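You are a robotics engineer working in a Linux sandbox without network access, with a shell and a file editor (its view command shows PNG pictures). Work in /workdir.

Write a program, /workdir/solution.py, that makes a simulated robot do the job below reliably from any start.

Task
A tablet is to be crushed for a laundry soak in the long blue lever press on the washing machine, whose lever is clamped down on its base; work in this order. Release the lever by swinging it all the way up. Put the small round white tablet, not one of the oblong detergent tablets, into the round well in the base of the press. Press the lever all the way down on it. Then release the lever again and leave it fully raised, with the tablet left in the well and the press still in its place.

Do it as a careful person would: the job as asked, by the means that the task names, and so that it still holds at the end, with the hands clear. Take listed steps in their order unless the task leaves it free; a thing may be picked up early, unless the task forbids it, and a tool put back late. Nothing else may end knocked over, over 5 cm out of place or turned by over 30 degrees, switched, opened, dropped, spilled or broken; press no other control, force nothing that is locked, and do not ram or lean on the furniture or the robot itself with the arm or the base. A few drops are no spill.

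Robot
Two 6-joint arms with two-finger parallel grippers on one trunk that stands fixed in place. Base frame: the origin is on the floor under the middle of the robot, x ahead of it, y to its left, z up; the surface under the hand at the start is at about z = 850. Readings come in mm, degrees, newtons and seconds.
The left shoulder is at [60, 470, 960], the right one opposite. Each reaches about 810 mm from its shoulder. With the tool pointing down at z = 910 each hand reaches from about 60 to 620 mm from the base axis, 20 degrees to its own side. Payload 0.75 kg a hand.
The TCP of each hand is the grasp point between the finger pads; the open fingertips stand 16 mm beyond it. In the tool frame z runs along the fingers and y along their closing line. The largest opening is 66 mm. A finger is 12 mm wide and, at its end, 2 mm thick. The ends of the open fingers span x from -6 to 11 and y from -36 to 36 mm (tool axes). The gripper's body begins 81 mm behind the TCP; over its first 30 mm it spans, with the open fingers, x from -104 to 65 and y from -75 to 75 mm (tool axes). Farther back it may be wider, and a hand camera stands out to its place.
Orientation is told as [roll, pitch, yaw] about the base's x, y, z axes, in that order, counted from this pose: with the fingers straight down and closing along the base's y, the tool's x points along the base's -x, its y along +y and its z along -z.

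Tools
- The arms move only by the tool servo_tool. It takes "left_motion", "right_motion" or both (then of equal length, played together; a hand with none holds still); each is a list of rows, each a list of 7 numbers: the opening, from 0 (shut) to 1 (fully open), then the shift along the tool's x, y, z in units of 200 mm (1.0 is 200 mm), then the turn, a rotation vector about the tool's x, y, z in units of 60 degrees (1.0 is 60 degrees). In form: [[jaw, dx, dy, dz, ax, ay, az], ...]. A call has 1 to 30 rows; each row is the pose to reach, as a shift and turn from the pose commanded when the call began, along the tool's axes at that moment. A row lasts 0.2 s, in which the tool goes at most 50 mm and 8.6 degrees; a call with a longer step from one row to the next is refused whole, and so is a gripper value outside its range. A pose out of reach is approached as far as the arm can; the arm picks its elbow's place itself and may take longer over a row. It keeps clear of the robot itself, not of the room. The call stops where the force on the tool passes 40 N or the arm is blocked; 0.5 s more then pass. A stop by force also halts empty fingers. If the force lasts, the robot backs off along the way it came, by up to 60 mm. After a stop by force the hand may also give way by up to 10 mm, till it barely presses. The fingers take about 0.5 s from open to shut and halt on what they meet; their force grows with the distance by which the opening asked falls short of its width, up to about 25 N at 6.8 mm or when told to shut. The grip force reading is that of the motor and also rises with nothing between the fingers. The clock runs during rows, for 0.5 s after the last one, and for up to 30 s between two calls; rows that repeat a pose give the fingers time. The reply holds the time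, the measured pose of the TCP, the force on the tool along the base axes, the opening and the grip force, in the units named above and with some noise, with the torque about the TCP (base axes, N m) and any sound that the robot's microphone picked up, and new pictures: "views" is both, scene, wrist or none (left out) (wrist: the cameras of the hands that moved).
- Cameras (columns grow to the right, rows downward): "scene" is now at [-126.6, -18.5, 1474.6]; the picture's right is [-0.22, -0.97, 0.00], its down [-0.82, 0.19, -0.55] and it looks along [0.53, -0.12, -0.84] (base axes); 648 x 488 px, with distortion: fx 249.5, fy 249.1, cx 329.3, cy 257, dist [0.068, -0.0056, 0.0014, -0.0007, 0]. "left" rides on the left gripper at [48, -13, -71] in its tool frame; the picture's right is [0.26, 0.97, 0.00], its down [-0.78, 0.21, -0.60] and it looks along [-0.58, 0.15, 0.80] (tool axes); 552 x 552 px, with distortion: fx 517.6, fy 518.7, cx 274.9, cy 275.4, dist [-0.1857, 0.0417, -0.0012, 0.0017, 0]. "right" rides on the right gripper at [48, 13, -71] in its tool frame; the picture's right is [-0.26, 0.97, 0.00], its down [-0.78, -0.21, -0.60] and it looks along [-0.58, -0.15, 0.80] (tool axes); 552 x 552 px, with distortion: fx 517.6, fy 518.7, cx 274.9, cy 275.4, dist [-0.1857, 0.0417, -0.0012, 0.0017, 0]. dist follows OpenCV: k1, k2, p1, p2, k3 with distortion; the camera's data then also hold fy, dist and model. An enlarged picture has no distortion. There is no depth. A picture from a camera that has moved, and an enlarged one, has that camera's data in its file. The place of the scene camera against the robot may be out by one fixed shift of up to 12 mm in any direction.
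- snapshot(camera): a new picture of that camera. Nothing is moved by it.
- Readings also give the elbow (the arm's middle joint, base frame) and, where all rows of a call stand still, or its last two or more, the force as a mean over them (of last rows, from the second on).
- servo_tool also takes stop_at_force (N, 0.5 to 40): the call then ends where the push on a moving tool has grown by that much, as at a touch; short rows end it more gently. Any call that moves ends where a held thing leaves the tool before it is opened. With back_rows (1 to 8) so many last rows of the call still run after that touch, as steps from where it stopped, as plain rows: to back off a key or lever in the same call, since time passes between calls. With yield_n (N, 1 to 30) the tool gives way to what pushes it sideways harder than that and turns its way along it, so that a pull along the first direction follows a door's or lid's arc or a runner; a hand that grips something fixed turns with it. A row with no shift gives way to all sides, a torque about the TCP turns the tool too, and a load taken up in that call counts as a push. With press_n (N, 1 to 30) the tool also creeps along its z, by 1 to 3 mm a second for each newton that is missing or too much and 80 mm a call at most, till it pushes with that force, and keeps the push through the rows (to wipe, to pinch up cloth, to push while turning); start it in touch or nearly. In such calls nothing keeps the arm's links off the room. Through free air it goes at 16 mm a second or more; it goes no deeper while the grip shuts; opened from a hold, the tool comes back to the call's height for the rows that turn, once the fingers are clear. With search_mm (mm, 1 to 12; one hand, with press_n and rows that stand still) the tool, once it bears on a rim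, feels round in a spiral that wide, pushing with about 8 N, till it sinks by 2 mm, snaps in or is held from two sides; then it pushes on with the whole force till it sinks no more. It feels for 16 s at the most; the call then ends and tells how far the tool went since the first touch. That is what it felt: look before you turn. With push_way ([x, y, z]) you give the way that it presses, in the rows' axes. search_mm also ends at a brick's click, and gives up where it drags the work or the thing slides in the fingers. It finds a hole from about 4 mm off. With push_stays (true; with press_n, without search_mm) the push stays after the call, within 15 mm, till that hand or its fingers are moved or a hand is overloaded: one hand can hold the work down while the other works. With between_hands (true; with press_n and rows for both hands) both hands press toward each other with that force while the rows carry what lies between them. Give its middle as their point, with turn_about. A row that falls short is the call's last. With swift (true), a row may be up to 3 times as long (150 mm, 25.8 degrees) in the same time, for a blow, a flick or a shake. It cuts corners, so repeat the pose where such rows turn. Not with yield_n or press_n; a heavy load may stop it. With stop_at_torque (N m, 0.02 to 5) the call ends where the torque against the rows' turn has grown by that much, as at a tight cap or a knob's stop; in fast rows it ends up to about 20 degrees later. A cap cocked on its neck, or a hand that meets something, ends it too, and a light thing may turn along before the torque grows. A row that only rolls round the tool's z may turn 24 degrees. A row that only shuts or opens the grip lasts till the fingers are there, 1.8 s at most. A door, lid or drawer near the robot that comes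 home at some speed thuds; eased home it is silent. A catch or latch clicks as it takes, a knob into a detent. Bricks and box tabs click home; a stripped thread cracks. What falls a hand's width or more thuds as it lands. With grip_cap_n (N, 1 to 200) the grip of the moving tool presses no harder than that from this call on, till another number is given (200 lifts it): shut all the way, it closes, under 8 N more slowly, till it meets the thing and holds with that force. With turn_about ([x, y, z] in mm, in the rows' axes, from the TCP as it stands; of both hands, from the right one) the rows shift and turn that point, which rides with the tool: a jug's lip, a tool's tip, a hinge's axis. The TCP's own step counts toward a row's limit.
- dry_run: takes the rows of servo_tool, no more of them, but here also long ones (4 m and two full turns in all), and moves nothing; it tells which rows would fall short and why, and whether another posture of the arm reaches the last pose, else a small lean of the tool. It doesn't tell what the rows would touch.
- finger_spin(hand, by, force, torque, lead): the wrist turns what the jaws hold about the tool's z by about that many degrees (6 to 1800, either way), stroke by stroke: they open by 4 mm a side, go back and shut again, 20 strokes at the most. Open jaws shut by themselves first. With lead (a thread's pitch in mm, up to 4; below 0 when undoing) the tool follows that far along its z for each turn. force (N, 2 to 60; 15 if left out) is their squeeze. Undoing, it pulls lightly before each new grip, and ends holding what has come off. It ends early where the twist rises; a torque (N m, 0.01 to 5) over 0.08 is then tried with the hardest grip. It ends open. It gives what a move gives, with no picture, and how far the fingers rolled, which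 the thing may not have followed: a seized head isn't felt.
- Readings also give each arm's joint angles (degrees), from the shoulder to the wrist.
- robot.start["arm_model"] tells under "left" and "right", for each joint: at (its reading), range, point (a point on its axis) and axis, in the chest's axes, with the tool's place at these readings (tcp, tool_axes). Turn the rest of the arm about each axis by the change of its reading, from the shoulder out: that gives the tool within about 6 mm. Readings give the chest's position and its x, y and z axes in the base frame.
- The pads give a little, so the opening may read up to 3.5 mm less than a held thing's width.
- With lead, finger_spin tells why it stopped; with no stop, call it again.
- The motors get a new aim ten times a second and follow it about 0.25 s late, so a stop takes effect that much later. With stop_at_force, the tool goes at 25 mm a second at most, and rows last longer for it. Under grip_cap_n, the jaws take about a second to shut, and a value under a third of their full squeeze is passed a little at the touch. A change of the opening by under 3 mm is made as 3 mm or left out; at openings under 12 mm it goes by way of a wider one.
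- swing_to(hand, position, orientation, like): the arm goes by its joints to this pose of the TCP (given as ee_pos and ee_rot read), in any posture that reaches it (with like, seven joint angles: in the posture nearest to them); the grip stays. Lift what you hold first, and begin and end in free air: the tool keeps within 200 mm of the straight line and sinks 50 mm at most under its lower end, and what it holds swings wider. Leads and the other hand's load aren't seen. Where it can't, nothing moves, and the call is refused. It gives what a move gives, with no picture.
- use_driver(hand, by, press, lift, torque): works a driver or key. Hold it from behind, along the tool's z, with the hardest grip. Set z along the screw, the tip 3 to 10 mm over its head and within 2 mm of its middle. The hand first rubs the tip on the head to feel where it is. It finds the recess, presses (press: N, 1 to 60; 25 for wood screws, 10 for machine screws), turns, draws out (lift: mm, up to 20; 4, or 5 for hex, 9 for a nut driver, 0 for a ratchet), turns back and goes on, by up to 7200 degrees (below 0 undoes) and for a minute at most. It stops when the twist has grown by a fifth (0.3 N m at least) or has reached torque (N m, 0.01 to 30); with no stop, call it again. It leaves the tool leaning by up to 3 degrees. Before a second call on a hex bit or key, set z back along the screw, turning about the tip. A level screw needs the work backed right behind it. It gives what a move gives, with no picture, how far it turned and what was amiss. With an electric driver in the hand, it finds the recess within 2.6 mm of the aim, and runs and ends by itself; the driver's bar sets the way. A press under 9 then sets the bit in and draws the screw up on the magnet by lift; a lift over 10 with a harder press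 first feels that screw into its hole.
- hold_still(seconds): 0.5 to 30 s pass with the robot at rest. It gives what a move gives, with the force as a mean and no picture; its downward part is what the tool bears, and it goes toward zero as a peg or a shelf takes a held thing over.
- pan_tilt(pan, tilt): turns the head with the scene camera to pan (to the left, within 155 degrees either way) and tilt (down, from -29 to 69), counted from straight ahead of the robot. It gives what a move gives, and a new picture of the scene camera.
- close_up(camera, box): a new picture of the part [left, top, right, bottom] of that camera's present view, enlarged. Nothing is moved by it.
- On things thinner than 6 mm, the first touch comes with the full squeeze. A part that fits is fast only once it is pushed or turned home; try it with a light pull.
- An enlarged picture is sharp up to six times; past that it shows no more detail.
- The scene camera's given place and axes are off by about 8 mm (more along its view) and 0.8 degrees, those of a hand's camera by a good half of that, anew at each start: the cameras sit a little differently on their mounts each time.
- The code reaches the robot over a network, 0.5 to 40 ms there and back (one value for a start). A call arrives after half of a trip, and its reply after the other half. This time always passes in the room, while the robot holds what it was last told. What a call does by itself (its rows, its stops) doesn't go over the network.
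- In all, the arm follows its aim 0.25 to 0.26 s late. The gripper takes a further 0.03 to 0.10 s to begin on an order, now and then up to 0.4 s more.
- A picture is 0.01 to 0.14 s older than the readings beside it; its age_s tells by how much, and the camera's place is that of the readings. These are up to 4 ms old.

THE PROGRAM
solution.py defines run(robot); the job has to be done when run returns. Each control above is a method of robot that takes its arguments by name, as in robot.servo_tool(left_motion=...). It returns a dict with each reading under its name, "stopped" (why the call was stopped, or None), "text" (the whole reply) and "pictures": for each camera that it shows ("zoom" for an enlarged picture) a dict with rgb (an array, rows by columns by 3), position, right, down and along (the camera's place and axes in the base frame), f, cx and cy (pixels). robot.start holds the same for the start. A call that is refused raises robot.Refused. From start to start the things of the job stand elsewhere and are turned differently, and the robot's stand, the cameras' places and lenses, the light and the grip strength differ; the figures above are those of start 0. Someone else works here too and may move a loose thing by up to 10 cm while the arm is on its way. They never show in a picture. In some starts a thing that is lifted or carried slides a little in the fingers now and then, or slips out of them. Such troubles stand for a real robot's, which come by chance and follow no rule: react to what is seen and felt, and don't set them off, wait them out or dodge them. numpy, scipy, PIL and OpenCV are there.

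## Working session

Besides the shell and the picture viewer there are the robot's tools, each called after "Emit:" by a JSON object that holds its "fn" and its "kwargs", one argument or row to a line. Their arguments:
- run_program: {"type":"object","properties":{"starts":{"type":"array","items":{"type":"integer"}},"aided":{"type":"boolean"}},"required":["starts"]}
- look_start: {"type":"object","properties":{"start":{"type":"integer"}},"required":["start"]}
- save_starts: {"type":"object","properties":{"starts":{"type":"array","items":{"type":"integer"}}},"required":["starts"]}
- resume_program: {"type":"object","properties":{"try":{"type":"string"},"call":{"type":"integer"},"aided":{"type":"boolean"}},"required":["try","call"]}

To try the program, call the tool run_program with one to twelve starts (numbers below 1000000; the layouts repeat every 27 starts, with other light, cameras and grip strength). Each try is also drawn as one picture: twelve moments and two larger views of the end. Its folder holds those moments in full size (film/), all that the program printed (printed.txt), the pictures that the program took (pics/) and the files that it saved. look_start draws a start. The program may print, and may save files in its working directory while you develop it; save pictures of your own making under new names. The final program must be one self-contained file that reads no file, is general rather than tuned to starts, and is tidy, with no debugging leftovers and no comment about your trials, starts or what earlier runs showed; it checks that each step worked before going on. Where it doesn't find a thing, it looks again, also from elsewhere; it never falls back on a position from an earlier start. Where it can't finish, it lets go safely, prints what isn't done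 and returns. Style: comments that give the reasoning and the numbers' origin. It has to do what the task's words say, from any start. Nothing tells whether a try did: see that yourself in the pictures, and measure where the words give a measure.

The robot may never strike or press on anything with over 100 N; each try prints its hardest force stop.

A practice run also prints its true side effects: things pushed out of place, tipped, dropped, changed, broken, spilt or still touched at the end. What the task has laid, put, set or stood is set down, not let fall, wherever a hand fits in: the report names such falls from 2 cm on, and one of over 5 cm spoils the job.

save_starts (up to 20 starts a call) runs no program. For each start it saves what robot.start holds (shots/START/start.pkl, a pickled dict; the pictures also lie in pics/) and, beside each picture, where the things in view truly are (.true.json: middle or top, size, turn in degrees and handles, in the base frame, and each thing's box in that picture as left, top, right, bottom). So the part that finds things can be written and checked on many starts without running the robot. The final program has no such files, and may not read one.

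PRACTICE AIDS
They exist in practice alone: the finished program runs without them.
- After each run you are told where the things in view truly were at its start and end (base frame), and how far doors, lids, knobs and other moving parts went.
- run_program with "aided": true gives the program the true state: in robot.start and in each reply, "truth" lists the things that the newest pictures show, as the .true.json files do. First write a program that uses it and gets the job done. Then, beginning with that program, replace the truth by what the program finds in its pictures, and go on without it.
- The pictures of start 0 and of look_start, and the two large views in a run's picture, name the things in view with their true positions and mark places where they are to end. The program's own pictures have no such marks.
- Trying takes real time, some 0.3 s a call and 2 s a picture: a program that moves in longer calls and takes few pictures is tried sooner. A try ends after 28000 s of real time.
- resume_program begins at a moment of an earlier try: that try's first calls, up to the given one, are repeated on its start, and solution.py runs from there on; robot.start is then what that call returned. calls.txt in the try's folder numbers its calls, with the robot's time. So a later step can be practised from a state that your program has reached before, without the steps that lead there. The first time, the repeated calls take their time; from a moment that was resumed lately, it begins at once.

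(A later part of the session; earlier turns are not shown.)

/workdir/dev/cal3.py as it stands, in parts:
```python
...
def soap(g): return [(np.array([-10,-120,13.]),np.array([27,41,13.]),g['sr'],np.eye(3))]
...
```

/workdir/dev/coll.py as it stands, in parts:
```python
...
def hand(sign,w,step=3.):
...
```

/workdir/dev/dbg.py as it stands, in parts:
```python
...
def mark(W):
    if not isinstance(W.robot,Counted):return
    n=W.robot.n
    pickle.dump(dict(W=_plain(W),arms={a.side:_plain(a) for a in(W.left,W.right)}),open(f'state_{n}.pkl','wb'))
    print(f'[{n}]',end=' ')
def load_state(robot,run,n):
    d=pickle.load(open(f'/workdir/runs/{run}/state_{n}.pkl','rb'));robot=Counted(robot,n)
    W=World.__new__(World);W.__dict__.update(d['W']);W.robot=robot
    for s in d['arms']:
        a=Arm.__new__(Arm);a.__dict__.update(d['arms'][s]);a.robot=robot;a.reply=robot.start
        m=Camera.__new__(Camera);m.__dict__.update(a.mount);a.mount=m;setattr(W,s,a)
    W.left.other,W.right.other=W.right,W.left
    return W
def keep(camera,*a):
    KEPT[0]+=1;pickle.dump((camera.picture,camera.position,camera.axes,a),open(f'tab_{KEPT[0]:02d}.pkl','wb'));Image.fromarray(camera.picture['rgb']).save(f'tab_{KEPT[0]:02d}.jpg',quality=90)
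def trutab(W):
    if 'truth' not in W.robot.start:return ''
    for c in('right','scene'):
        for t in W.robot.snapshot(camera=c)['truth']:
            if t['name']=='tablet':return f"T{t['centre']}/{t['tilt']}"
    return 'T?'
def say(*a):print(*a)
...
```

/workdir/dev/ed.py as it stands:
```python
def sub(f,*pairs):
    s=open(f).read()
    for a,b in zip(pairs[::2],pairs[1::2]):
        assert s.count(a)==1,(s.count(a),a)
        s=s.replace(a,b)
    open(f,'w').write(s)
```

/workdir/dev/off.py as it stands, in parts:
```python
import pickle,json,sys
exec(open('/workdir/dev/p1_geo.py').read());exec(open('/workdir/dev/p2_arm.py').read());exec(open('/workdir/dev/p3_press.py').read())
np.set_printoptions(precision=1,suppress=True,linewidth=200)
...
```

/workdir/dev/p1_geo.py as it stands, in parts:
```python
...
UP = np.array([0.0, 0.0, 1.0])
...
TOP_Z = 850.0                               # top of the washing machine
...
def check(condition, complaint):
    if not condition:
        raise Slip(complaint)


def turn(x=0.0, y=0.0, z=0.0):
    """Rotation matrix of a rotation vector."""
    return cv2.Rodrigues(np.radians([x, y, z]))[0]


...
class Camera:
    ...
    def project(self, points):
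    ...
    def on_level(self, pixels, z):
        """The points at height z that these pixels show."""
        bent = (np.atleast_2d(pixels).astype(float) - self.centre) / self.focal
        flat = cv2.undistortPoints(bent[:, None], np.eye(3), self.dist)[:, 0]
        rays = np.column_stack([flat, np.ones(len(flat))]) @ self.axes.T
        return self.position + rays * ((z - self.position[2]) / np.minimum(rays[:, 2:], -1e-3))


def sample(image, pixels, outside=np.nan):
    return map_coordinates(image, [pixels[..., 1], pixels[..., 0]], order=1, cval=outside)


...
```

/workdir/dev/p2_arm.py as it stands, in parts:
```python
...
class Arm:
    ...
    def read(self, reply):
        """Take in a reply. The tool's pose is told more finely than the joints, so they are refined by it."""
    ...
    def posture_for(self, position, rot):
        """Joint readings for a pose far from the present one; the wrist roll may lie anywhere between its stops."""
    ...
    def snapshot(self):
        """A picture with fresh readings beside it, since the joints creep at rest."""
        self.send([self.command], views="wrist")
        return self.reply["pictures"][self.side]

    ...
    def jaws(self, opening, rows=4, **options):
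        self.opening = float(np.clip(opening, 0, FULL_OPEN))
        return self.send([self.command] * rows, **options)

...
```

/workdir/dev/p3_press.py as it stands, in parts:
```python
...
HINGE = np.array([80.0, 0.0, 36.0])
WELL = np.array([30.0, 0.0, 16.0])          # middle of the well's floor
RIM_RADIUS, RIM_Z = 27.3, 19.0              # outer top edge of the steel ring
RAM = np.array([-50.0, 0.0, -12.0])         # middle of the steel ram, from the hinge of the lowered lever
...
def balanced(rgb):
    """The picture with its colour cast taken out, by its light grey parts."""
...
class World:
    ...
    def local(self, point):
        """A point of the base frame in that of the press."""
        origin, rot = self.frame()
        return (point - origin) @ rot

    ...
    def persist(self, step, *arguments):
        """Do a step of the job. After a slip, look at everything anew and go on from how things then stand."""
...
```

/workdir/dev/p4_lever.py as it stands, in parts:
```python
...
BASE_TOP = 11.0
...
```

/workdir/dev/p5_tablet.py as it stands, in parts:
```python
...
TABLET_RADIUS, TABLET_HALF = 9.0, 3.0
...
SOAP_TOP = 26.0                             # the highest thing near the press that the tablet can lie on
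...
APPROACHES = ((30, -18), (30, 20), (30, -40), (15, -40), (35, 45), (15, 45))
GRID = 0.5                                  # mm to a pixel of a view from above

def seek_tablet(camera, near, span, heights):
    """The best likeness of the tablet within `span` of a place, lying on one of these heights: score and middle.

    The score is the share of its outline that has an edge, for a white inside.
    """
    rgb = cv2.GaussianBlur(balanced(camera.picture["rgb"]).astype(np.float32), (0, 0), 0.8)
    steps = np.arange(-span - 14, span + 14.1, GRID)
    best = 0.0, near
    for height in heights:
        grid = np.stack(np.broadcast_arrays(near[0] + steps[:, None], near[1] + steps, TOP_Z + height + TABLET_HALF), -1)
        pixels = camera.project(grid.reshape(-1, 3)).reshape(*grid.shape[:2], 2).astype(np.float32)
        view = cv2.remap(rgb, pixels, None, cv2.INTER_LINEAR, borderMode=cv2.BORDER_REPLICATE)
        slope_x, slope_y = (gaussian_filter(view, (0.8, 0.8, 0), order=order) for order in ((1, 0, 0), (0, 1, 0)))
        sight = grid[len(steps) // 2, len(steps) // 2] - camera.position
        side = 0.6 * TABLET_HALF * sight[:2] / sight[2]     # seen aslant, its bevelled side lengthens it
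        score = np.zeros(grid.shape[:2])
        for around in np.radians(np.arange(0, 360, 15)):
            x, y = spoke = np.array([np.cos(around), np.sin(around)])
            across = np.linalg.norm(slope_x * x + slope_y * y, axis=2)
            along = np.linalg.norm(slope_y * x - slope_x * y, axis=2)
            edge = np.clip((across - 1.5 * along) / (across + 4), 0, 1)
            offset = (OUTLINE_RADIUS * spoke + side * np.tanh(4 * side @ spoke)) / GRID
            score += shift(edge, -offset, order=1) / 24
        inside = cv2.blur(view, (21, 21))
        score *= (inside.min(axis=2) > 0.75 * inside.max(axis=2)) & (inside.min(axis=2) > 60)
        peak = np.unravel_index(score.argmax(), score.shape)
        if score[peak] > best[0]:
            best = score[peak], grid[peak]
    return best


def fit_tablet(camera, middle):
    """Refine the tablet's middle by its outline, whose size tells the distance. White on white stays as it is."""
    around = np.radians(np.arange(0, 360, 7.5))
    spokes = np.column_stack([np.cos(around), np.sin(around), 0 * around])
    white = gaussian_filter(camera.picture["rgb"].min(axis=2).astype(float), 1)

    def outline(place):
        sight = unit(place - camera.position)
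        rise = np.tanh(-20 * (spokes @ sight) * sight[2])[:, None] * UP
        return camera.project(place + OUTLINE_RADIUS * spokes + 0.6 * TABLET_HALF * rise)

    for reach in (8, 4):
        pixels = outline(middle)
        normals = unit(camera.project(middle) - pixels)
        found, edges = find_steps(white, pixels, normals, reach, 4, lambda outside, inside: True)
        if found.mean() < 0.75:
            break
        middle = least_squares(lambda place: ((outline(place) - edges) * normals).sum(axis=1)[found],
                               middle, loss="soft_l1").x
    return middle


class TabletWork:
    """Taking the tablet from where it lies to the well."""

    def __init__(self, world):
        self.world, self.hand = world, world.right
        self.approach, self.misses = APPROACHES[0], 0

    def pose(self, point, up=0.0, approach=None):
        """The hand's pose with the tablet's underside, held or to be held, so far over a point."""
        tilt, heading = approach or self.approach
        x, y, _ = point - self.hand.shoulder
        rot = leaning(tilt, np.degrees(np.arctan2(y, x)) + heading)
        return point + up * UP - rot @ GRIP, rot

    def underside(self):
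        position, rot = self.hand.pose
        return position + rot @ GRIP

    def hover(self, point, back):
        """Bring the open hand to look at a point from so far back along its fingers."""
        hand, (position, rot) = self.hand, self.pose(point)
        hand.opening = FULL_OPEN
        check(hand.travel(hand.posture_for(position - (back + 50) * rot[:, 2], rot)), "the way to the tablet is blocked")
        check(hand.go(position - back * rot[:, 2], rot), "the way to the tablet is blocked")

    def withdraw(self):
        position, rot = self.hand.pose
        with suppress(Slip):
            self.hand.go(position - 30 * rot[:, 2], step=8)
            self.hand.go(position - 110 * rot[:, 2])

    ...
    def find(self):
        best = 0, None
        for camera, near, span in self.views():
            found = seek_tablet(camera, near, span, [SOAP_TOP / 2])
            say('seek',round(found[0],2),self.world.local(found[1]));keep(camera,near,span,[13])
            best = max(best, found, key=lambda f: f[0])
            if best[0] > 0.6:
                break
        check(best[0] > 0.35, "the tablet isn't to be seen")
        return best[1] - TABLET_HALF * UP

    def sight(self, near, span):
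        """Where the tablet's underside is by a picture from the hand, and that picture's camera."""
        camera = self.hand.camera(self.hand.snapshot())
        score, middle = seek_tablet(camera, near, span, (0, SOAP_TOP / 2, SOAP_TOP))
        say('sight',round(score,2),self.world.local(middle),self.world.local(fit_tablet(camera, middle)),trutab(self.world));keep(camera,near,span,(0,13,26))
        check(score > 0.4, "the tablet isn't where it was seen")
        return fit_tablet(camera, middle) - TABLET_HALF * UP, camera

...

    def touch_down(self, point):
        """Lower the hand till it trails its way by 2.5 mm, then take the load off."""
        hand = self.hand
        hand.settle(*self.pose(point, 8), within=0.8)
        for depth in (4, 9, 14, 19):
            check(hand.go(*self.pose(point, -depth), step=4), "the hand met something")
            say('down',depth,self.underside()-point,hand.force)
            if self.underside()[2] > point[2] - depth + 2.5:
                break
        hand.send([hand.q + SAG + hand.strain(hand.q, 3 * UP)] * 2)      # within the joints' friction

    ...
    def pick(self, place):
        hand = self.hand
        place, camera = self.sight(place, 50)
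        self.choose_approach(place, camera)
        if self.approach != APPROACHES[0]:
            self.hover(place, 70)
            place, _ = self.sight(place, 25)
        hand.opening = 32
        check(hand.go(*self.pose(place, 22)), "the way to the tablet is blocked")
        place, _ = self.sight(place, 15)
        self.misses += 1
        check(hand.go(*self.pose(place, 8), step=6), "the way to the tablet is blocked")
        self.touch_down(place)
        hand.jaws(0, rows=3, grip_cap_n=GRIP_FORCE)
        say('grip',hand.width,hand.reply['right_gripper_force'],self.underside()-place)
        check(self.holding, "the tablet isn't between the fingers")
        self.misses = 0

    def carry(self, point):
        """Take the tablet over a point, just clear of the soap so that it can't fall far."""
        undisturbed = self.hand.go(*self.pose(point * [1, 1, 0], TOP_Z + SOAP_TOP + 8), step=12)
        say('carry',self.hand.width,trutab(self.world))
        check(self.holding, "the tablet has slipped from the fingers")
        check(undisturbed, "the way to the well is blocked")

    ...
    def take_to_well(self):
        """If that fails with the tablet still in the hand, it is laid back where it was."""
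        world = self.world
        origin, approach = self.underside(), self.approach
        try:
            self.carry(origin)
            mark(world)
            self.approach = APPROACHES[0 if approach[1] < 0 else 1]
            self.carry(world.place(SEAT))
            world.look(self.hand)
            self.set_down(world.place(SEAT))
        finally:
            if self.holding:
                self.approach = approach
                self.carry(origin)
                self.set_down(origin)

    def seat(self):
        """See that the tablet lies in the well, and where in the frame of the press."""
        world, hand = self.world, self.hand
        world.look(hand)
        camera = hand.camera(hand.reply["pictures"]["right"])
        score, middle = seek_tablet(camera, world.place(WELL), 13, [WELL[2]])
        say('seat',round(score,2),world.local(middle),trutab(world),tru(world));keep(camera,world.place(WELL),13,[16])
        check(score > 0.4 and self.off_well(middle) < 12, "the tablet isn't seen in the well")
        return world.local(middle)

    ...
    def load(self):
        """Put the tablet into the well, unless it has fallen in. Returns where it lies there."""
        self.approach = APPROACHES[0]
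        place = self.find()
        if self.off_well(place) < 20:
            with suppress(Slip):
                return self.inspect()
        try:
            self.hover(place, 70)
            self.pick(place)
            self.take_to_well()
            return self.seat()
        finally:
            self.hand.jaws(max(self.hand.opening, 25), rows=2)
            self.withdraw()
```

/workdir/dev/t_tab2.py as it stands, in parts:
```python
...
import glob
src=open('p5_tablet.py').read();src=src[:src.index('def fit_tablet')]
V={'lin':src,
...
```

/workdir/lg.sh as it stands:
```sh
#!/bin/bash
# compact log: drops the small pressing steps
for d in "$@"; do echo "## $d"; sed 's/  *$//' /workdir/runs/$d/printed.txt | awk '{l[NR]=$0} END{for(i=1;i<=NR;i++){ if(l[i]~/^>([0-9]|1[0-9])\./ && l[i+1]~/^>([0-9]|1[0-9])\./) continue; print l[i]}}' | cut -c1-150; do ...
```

```bash
cd /workdir/dev; python - <<'E'
from ed import sub
s=open('p5_tablet.py').read()
i,j=s.index('def fit_tablet'),s.index('class TabletWork')
s=s[:i]+'''def ground(world, camera, points):
    """The height of what a picture from above shows at these points.

    The machine's top is white, the base is blue, and anything else that is coloured is taken for the soap.
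    """
    rgb = balanced(camera.picture["rgb"])
    coloured = (np.ptp(rgb, axis=2) > 0.2 * rgb.max(axis=2)) & (rgb.max(axis=2) > 40)
    heights = sample(coloured * np.where(rgb[..., 2] > rgb[..., 0], BASE_TOP, SOAP_TOP), camera.project(points), 0)
    off_well = np.linalg.norm((world.local(points) - WELL)[:, :2], axis=1)
    return np.select([off_well < WELL_RADIUS, off_well < RIM_RADIUS], [WELL[2], RIM_Z], heights)


'''+s[j:]
i,j=s.index('    def sight(self'),s.index('    def touch_down')
s=s[:i]+'''    def sight(self, near):
        """Where the tablet's underside is by a picture from the hand, and that picture's camera."""
        camera = self.hand.camera(self.hand.snapshot())
        score, middle = seek_tablet(camera, near, 50, (0, SOAP_TOP / 2, SOAP_TOP))
        check(score > 0.4, "the tablet isn't where it was seen")
        height = np.percentile(ground(self.world, camera, middle + 13 * SPOKES), 60)        # of what it lies on
        say('sight',round(score,2),self.world.local(middle),height,trutab(self.world));keep(camera,near,50,(0,13,26))
        return camera.on_level(camera.project(middle), TOP_Z + height + TABLET_HALF)[0] - TABLET_HALF * UP, camera

    def choose_approach(self, place, camera):
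        """The way in which the fingers would sink least into what stands round the tablet; after a miss, the next best."""
        fingers = np.array([[2.7 + x * (5 + back / 5), side * (PICK_OPEN / 2 + y * (2 + back / 4)), 16 - back]
                            for x, y, side, back in product((-1, 0, 1), (0, 1), (-1, 1), range(0, 32, 4))])
        costs = []
        for approach in APPROACHES:
            position, rot = self.pose(place, 4, approach)
            points = position + fingers @ rot.T
            sunk = np.maximum(TOP_Z + ground(self.world, camera, points) - points[:, 2], 0).sum()
            with suppress(Slip):
                self.hand.posture_for(*self.pose(place, 22, approach))
                costs.append((sunk, len(costs), approach))
        say('approach',[(round(c[0]),c[2]) for c in sorted(costs)])
        check(costs, "the tablet is out of reach")
        self.approach = sorted(costs)[self.misses % len(costs)][2]

'''+s[j:]
open('p5_tablet.py','w').write(s)
sub('p5_tablet.py',
'''        place, camera = self.sight(place, 50)
''','''        self.hover(place, 70)
        place, camera = self.sight(place)
''',
'''            place, _ = self.sight(place, 25)
        hand.opening = 32
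''','''            place, _ = self.sight(place)
        hand.opening = PICK_OPEN
''',
'''        place, _ = self.sight(place, 15)
        self.misses += 1
''','''        # A last look, in the hand's shadow and so with a lower score, for the last millimetres.
        score, middle = seek_tablet(hand.camera(hand.snapshot()), place, 10, [place[2] - TOP_Z])
        say('close',round(score,2),middle-place)
        check(score > 0.3, "the tablet isn't where it was seen")
        place = middle - TABLET_HALF * UP
        self.misses += 1
''',
'''            self.hover(place, 70)
            self.pick(place)''','''            self.pick(place)''',
'''        slope_x, slope_y = (gaussian_filter(view, (0.8, 0.8, 0), order=order) for order in ((1, 0, 0), (0, 1, 0)))
''','''        shade = 220 * np.log(view + 20)     # like grey levels in full light, and with as much contrast in shadow
        slope_x, slope_y = (gaussian_filter(shade, (0.8, 0.8, 0), order=order) for order in ((1, 0, 0), (0, 1, 0)))
''',
'''        for around in np.radians(np.arange(0, 360, 15)):
            x, y = spoke = np.array([np.cos(around), np.sin(around)])
''','''        for spoke in SPOKES[:, :2]:
            x, y = spoke
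''',
"order=1) / 24","order=1) / len(SPOKES)",
"(inside.min(axis=2) > 60)","(inside.min(axis=2) > 40)",
'''The score is the share of its outline that has an edge, for a white inside.
''','''The score is the share of its outline that has an edge, for a white inside: 0.7 or more
    on the soap, 0.45 to 0.7 on the white top or in the well, and up to 0.35 for other things.
''',
"check(best[0] > 0.35,","check(best[0] > 0.37,",
"check(score > 0.4 and self.off_well","check(score > 0.42 and self.off_well",
"if self.off_well(place) < 20:","if self.off_well(place) < WELL_RADIUS:",
'''GRID = 0.5 ''','''PICK_OPEN = 30.0
SPOKES = np.array([turn(z=around)[:, 0] for around in range(0, 360, 15)])
GRID = 0.5 ''',
'''            mark(world)
''','')
sub('p3_press.py','''WELL = np.array([30.0, 0.0, 16.0])          # middle of the well's floor
''','''WELL, WELL_RADIUS = np.array([30.0, 0.0, 16.0]), 20.0       # middle of the well's floor
''')
E
cat > e52.py <<'E'

RUN,N,SPOTS='089_start12',85,[(-10,-15,11),(0,-48,0),(-10,-70,0),(22,-22,0),(-47,-110,0)]
def run(robot):
    W=load_state(robot,RUN,N);T=TabletWork(W);R=W.right
    for i,s in enumerate(SPOTS):
        print('=====',s)
        try:
            if i:
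                T.approach=APPROACHES[0];T.misses=0
                def again():
                    T.approach=APPROACHES[0]
                    try:T.pick(W.place(WELL));T.carry(T.underside())
                    except Slip:R.jaws(25);T.withdraw();raise
                W.persist(again)
                if T.approach[1]<0:T.approach=APPROACHES[0]
            T.carry(W.place(s));R.jaws(30);T.withdraw();print('laid',trutab(W),W.place([0,0,0]))
            W.persist(T.load)
        except (Slip,Trouble) as e:
            print('FAIL',e);break
    print(' '*1500)
E
./mk.sh p1_geo.py p2_arm.py p3_press.py p4_lever.py p5_tablet.py dbg.py e52.py
```

```text
(no output)
```

Emit:
{"fn": "resume_program", "kwargs": {
  "try": "089_start12",
  "call": 85,
  "aided": true
}}

```text
start 12: the program ran to its end; ended at 501 s after 231 calls; force stops 2, the hardest at 40 N; side effects: none; picture: runs/091_start12/film.png
truly, at the start (base frame, mm): crusher lever middle [471.0, 0.0, 885.0], turned to 0.0 degrees (shut -100.0, open 0.0); tablet middle [464.0, -120.0, 879.0], turned 90.0 degrees; pill crusher top [504.0, 0.0, 863.0], turned -90.0 degrees; gall soap bar middle [464.0, -120.0, 863.0], turned 90.0 degrees; sponge middle [500.0, -280.0, 866.0]; button middle [484.0, 100.0, 852.0], turned 90.0 degrees; pill crusher middle [474.0, 0.0, 872.0], turned -90.0 degrees; washing machine program dial middle [299.0, -65.0, 776.0], turned to -0.0 degrees (shut 0.0, open 315.0); washing machine power button middle [307.0, -220.0, 760.0], slid to -0.0 (shut 0.0, open 2.0); washing machine soap drawer middle [390.0, 116.0, 770.0], slid to 0.0 (shut 0.0, open 200.0); washing machine start button middle [307.0, -325.0, 760.0], slid to -0.0 (shut 0.0, open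 2.0); tumble dryer start button middle [287.0, 305.0, 760.0], slid to -0.0 (shut 0.0, open 2.0)
truly, at the end (base frame, mm): crusher lever middle [580.0, 33.0, 968.0], turned to -100.0 degrees (shut -100.0, open 0.0); tablet middle [508.0, 36.0, 869.0], turned 91.0 degrees; pill crusher top [517.0, 25.0, 863.0], turned -82.0 degrees; gall soap bar middle [466.0, -119.0, 863.0], turned 90.0 degrees; sponge middle [500.0, -280.0, 866.0]; pill crusher middle [487.0, 21.0, 872.0], turned -82.0 degrees; detergent tablet middle [733.0, -170.0, 861.0], turned 108.0 degrees; detergent tablet middle [733.0, -230.0, 861.0], turned 102.0 degrees; cleaning cloth middle [468.0, 402.0, 853.0], its own corners [[579.0, 288.0, 854.0], [584.0, 505.0, 853.0], [364.0, 512.0, 854.0], [359.0, 294.0, 853.0]], 100% lying open; washing machine program dial middle [299.0, -65.0, 776.0], turned to -0.0 degrees (shut 0.0, open 315.0); bottle cap middle [734.0, 20.0, 1063.0], turned -90.0 degrees; button middle [484.0, 100.0, 852.0], turned 90.0 degrees; tablet tub middle [754.0, -200.0, 872.0], turned 90.0 degrees; laundry liquid bottle middle [734.0, 20.0, 959.0], turned -90.0 degrees; detergent tablet middle [775.0, -170.0, 861.0], turned 96.0 degrees; detergent tablet middle [775.0, -230.0, 861.0], turned 90.0 degrees
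truly, parts that move: crusher lever turns from -100 (shut) to 0 (open) degrees: 0 at the start, -100 to 0 on the way, -100 at the end; washing machine program dial turns from 0 (shut) to 315 (open) degrees: -0 at the start, -0 to -0 on the way, -0 at the end; washing machine power button slides from 0 (shut) to 2 (open) mm: -0 at the start, -0 to -0 on the way, -0 at the end; washing machine soap drawer slides from 0 (shut) to 200 (open) mm: 0 at the start, 0 to 0 on the way, 0 at the end; washing machine start button slides from 0 (shut) to 2 (open) mm: -0 at the start, -0 to -0 on the way, -0 at the end; tumble dryer start button slides from 0 (shut) to 2 (open) mm: -0 at the start, -0 to -0 on the way, -0 at the end; washer tap turns from 0 (shut) to 90 (open) degrees: 90 at the start, 90 to 90 on the way, 90 at the end; spray bottle trigger turns from 0 (shut) to 20 (open) degrees: -0 at the start, -0 to -0 on the way, -0 at the end
rip 0.0 0.0 [ 2.2  3.3 11.1]
stopped in row 3 (right hand): the force on the tool passed its limit at 40
the tablet isn't between the fingers; looking again
side view 100.7 [ 7.1 20.6] 6.9 L-100.0 P481,20/6
sight 0.78 [23.3 11.4  3. ] 18.4 T[506.0, 35.0, 869.0]/0
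approach [(0, (30, -18)), (0, (30, 20)), (0, (30, -40)), (0, (35, 45))]
close 0.69 [0.  0.5 3. ]
down 4 [ 0.9  0.9 -2.5] [0.7 0.9 8.1]
down 9 [ 2.3  2.3 -2.6] [ 9.4 15.6 13.6]
grip 21.8 8.4 [ 1.5  2.6 -2. ]
the tablet isn't between the fingers; looking again
side view 100.6 [10.5 20.1] 7.4 L-99.9 P484,20/7
sight 0.76 [22.5 12.6  3. ] 18.4 T[508.0, 36.0, 869.0]/0
approach [(0, (30, -18)), (0, (30, 20)), (0, (30, -40)), (0, (35, 45))]
sight 0.73 [22.7 13.5  3. ] 16.0 T[508.0, 36.0, 869.0]/0
close 0.66 [-0.5 -0.5  3. ]
down 4 [0.3 2.8 1.3] [15.  14.1 12.5]
grip 23.0 9.5 [-0.8  3.9  2. ]
the tablet isn't between the fingers; looking again
side view 100.7 [13.7 21.3] 8.2 L-100.0 P487,21/8
FAIL the tablet isn't between the fingers
```

```bash
cd /workdir; ./lg.sh 091_start12 | grep -v "^carry\|^down 4" | awk '/^seek/{printf "%s ",$2;next}{print}'
```

```text
## 091_start12
===== (-10, -15, 11)
laid T[463.0, -6.0, 865.0]/0 [472.3   6.8 850. ]
0.82 sight 0.82 [-11.4 -14.8  16. ] 11.0 T[463.0, -6.0, 865.0]/0
approach [(0, (30, -18)), (0, (30, 20)), (0, (30, -40)), (0, (15, -40)), (1, (35, 45)), (4, (15, 45))]
close 0.82 [-2.   1.5  3. ]
grip 16.8 8.6 [2.1 0.9 2.1]
seat 0.69 [21.5  1.1 19. ] T[496.0, 4.0, 869.0]/0 L-100.0 P474,2/2
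===== (0, -48, 0)
sight 0.71 [23.5  3.6  3. ] 16.0 T[496.0, 4.0, 869.0]/0
approach [(0, (30, -18)), (0, (30, 20)), (0, (30, -40)), (0, (15, -40)), (0, (35, 45))]
close 0.67 [0.5 0.5 3. ]
grip 0.5 0.0 [2.3 2.9 7.4]
the tablet isn't between the fingers; looking again
side view 100.6 [2.7 5. ] 2.6 L-99.9 P476,5/2
sight 0.69 [18.   0.5  3. ] 16.0 T[498.0, 8.0, 869.0]/0
approach [(0, (30, -18)), (0, (30, 20)), (0, (30, -40)), (0, (35, 45))]
sight 0.73 [19.   2.6  3. ] 16.0 T[498.0, 8.0, 869.0]/0
close 0.55 [-1.  -0.5  3. ]
grip 0.7 0.2 [0.9 1.  5.6]
the tablet isn't between the fingers; looking again
side view 100.7 [2.3 7.1] 2.4 L-100.0 P476,7/2
sight 0.77 [24.  11.8  3. ] 19.0 T[503.0, 20.0, 869.0]/0
approach [(0, (30, -18)), (0, (30, 20)), (0, (30, -40)), (0, (35, 45))]
sight 0.73 [24.6  9.6  3. ] 16.0 T[503.0, 20.0, 869.0]/0
close 0.72 [1. 1. 3.]
grip 21.0 8.5 [0.  1.5 0. ]
the tablet isn't between the fingers; looking again
side view 100.6 [5.  6.7] 2.0 L-100.0 P478,7/1
sight 0.73 [22.9 12.3  3. ] 19.0 T[505.0, 21.0, 869.0]/0
approach [(0, (30, -18)), (0, (30, 20)), (0, (30, -40)), (0, (35, 45))]
sight 0.69 [23.8 12.  16. ] 19.0 T[505.0, 21.0, 869.0]/0
close 0.69 [-1. 12.  3.]
stopped in row 2 (right hand): the force on the tool passed its limit at 40
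grip 0.0 0.0 [ 2.2  3.3 11.1]
stopped in row 3 (right hand): the force on the tool passed its limit at 40
the tablet isn't between the fingers; looking again
side view 100.7 [ 7.1 20.6] 6.9 L-100.0 P481,20/6
sight 0.78 [23.3 11.4  3. ] 18.4 T[506.0, 35.0, 869.0]/0
approach [(0, (30, -18)), (0, (30, 20)), (0, (30, -40)), (0, (35, 45))]
close 0.69 [0.  0.5 3. ]
down 9 [ 2.3  2.3 -2.6] [ 9.4 15.6 13.6]
grip 21.8 8.4 [ 1.5  2.6 -2. ]
the tablet isn't between the fingers; looking again
side view 100.6 [10.5 20.1] 7.4 L-99.9 P484,20/7
sight 0.76 [22.5 12.6  3. ] 18.4 T[508.0, 36.0, 869.0]/0
approach [(0, (30, -18)), (0, (30, 20)), (0, (30, -40)), (0, (35, 45))]
sight 0.73 [22.7 13.5  3. ] 16.0 T[508.0, 36.0, 869.0]/0
close 0.66 [-0.5 -0.5  3. ]
grip 23.0 9.5 [-0.8  3.9  2. ]
the tablet isn't between the fingers; looking again
side view 100.7 [13.7 21.3] 8.2 L-100.0 P487,21/8
FAIL the tablet isn't between the fingers
```

```bash
cd /workdir/dev; ls -la; wc -l p*.py dbg.py; cat mk.sh; cat ed.py; cat ../lg.sh
```

```text
total 54916
drwxr-xr-x 2 agent agent     4096 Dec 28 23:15 .
drwxr-xr-x 7 agent agent     4096 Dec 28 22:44 ..
-rw-r--r-- 1 agent agent 26819759 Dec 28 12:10 V.pkl
-rw-r--r-- 1 agent agent 28718222 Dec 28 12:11 V3.pkl
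-rw-r--r-- 1 agent agent     1241 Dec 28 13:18 an10.py
-rw-r--r-- 1 agent agent     1012 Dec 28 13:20 an11.py
-rw-r--r-- 1 agent agent      570 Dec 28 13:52 an12.py
-rw-r--r-- 1 agent agent     1235 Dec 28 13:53 an13.py
-rw-r--r-- 1 agent agent     2278 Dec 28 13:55 an14.py
-rw-r--r-- 1 agent agent     1983 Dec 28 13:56 an15.py
-rw-r--r-- 1 agent agent     1233 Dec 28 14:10 an16.py
-rw-r--r-- 1 agent agent      966 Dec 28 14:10 an17.py
-rw-r--r-- 1 agent agent      688 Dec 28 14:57 an18.py
-rw-r--r-- 1 agent agent      899 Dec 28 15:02 an19.py
-rw-r--r-- 1 agent agent      525 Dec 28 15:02 an20.py
-rw-r--r-- 1 agent agent      751 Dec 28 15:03 an21.py
-rw-r--r-- 1 agent agent     1371 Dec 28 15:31 an22.py
-rw-r--r-- 1 agent agent      648 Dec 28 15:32 an23.py
-rw-r--r-- 1 agent agent     1010 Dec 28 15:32 an24.py
-rw-r--r-- 1 agent agent      298 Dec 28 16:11 an25.py
-rw-r--r-- 1 agent agent     1320 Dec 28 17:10 an26.py
-rw-r--r-- 1 agent agent     1062 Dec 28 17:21 an27.py
-rw-r--r-- 1 agent agent      906 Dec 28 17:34 an28.py
-rw-r--r-- 1 agent agent     1113 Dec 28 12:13 an3.py
-rw-r--r-- 1 agent agent      931 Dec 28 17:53 an31.py
-rw-r--r-- 1 agent agent     1186 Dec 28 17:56 an32.py
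-rw-r--r-- 1 agent agent     1035 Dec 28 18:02 an33.py
-rw-r--r-- 1 agent agent      637 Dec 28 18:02 an34.py
-rw-r--r-- 1 agent agent      837 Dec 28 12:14 an4.py
-rw-r--r-- 1 agent agent      977 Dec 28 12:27 an5.py
-rw-r--r-- 1 agent agent     1088 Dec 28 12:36 an6.py
-rw-r--r-- 1 agent agent     1004 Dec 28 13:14 an7.py
-rw-r--r-- 1 agent agent     1088 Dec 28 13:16 an8.py
-rw-r--r-- 1 agent agent     1491 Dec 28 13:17 an9.py
-rw-r--r-- 1 agent agent     3438 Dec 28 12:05 base.py
-rw-r--r-- 1 agent agent      922 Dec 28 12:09 cal1.py
-rw-r--r-- 1 agent agent     2926 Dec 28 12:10 cal2.py
-rw-r--r-- 1 agent agent     3194 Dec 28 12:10 cal3.py
-rw-r--r-- 1 agent agent     3050 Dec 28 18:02 coll.py
-rw-r--r-- 1 agent agent     3276 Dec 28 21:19 dbg.py
-rw-r--r-- 1 agent agent      850 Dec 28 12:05 e1.py
-rw-r--r-- 1 agent agent     4479 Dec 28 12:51 e10.py
-rw-r--r-- 1 agent agent     3913 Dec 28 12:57 e11.py
-rw-r--r-- 1 agent agent     3466 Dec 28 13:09 e12.py
-rw-r--r-- 1 agent agent     2131 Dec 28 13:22 e13.py
-rw-r--r-- 1 agent agent     1319 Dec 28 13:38 e13f.py
-rw-r--r-- 1 agent agent     1980 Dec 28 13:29 e14.py
-rw-r--r-- 1 agent agent     2113 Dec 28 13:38 e15.py
-rw-r--r-- 1 agent agent     2162 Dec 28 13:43 e16.py
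-rw-r--r-- 1 agent agent      333 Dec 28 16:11 e17.py
-rw-r--r-- 1 agent agent      689 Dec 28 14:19 e18.py
-rw-r--r-- 1 agent agent     1032 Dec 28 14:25 e19.py
-rw-r--r-- 1 agent agent     1129 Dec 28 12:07 e2.py
-rw-r--r-- 1 agent agent      603 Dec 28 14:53 e20.py
-rw-r--r-- 1 agent agent     1590 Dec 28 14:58 e21.py
-rw-r--r-- 1 agent agent      734 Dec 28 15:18 e22.py
-rw-r--r-- 1 agent agent      368 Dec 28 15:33 e23.py
-rw-r--r-- 1 agent agent      682 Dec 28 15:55 e24.py
-rw-r--r-- 1 agent agent      664 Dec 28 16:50 e25.py
-rw-r--r-- 1 agent agent      409 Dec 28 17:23 e26.py
-rw-r--r-- 1 agent agent      656 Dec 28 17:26 e27.py
-rw-r--r-- 1 agent agent      718 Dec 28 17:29 e28.py
-rw-r--r-- 1 agent agent      439 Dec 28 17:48 e29.py
-rw-r--r-- 1 agent agent      662 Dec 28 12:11 e3.py
-rw-r--r-- 1 agent agent      877 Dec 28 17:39 e30.py
-rw-r--r-- 1 agent agent      725 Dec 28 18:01 e31.py
-rw-r--r-- 1 agent agent      630 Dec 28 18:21 e32.py
-rw-r--r-- 1 agent agent     1443 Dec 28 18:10 e33.py
-rw-r--r-- 1 agent agent      575 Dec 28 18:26 e34.py
-rw-r--r-- 1 agent agent      574 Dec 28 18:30 e35.py
-rw-r--r-- 1 agent agent      948 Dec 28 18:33 e36.py
-rw-r--r-- 1 agent agent      418 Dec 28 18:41 e37.py
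-rw-r--r-- 1 agent agent      298 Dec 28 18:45 e38.py
-rw-r--r-- 1 agent agent     1176 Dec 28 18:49 e39.py
-rw-r--r-- 1 agent agent     1604 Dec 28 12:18 e4.py
-rw-r--r-- 1 agent agent      594 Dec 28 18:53 e40.py
-rw-r--r-- 1 agent agent      805 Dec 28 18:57 e41.py
-rw-r--r-- 1 agent agent      415 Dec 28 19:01 e42.py
-rw-r--r-- 1 agent agent     1311 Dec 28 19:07 e43.py
-rw-r--r-- 1 agent agent      646 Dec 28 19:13 e44.py
-rw-r--r-- 1 agent agent      164 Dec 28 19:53 e45.py
-rw-r--r-- 1 agent agent      790 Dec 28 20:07 e46.py
-rw-r--r-- 1 agent agent      751 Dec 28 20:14 e47.py
-rw-r--r-- 1 agent agent      822 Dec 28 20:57 e48.py
-rw-r--r-- 1 agent agent      987 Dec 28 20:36 e49.py
-rw-r--r-- 1 agent agent     2090 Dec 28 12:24 e5.py
-rw-r--r-- 1 agent agent      600 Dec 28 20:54 e50.py
-rw-r--r-- 1 agent agent     1431 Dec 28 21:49 e51.py
-rw-r--r-- 1 agent agent      819 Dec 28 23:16 e52.py
-rw-r--r-- 1 agent agent     2660 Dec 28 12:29 e6.py
-rw-r--r-- 1 agent agent     3005 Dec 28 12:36 e7.py
-rw-r--r-- 1 agent agent     3210 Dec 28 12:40 e8.py
-rw-r--r-- 1 agent agent     3873 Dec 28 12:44 e9.py
-rw-r--r-- 1 agent agent      178 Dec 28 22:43 ed.py
-rw-r--r-- 1 agent agent     3356 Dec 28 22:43 fake.py
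-rw-r--r-- 1 agent agent     2853 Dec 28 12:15 fing.py
-rw-r--r-- 1 agent agent     2564 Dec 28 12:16 fing2.py
-rw-r--r-- 1 agent agent      838 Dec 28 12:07 kin.py
-rwxr-xr-x 1 agent agent       55 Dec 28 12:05 mk.sh
-rw-r--r-- 1 agent agent      379 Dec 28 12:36 off.py
-rw-r--r-- 1 agent agent     4904 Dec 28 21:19 p1_geo.py
-rw-r--r-- 1 agent agent    14601 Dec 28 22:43 p2_arm.py
-rw-r--r-- 1 agent agent    19787 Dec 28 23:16 p3_press.py
-rw-r--r-- 1 agent agent    17671 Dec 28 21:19 p3_v1.py
-rw-r--r-- 1 agent agent    10517 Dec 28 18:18 p4_hook.py
-rw-r--r-- 1 agent agent    14331 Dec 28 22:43 p4_lever.py
-rw-r--r-- 1 agent agent     3910 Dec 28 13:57 p4_old.py
-rw-r--r-- 1 agent agent    13363 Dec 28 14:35 p4_old2.py
-rw-r--r-- 1 agent agent    13989 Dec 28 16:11 p4_old3.py
-rw-r--r-- 1 agent agent    14872 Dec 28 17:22 p4_pinch.py
-rw-r--r-- 1 agent agent    14227 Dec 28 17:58 p4_spanner.py
-rw-r--r-- 1 agent agent    10214 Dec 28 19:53 p4_v1.py
-rw-r--r-- 1 agent agent    13207 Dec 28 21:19 p4_v2.py
-rw-r--r-- 1 agent agent    12255 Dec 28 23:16 p5_tablet.py
-rw-r--r-- 1 agent agent     6592 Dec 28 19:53 p5_v1.py
-rw-r--r-- 1 agent agent     9349 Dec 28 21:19 p5_v2.py
-rw-r--r-- 1 agent agent     2535 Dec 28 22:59 p6_main.py
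-rw-r--r-- 1 agent agent     1442 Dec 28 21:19 p6_v1.py
-rw-r--r-- 1 agent agent     1368 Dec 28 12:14 reach.py
-rw-r--r-- 1 agent agent     2059 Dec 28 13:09 setup12.py
-rw-r--r-- 1 agent agent      493 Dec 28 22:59 t_app.py
-rw-r--r-- 1 agent agent      720 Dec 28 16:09 t_draw.py
-rw-r--r-- 1 agent agent     1072 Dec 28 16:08 t_look.py
-rw-r--r-- 1 agent agent     1368 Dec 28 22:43 t_plan.py
-rw-r--r-- 1 agent agent      765 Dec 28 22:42 t_reach.py
-rw-r--r-- 1 agent agent      387 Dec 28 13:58 t_rough.py
-rw-r--r-- 1 agent agent      463 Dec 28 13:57 t_rough2.py
-rw-r--r-- 1 agent agent      665 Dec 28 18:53 t_tab.py
-rw-r--r-- 1 agent agent     1115 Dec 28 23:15 t_tab2.py
-rw-r--r-- 1 agent agent     4273 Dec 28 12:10 vis0.py
   122 p1_geo.py
   282 p2_arm.py
   354 p3_press.py
   318 p3_v1.py
   187 p4_hook.py
   280 p4_lever.py
    83 p4_old.py
   251 p4_old2.py
   268 p4_old3.py
   278 p4_pinch.py
   245 p4_spanner.py
   190 p4_v1.py
   261 p4_v2.py
   246 p5_tablet.py
   130 p5_v1.py
   196 p5_v2.py
    70 p6_main.py
    47 p6_v1.py
    63 dbg.py
  3871 total
#!/bin/bash
cd /workdir/dev; cat "$@" > ../solution.py
def sub(f,*pairs):
    s=open(f).read()
    for a,b in zip(pairs[::2],pairs[1::2]):
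        assert s.count(a)==1,(s.count(a),a)
        s=s.replace(a,b)
    open(f,'w').write(s)
#!/bin/bash
# compact log: drops the small pressing steps
for d in "$@"; do echo "## $d"; sed 's/  *$//' /workdir/runs/$d/printed.txt | awk '{l[NR]=$0} END{for(i=1;i<=NR;i++){ if(l[i]~/^>([0-9]|1[0-9])\./ && l[i+1]~/^>([0-9]|1[0-9])\./) continue; print l[i]}}' | cut -c1-150; done
```

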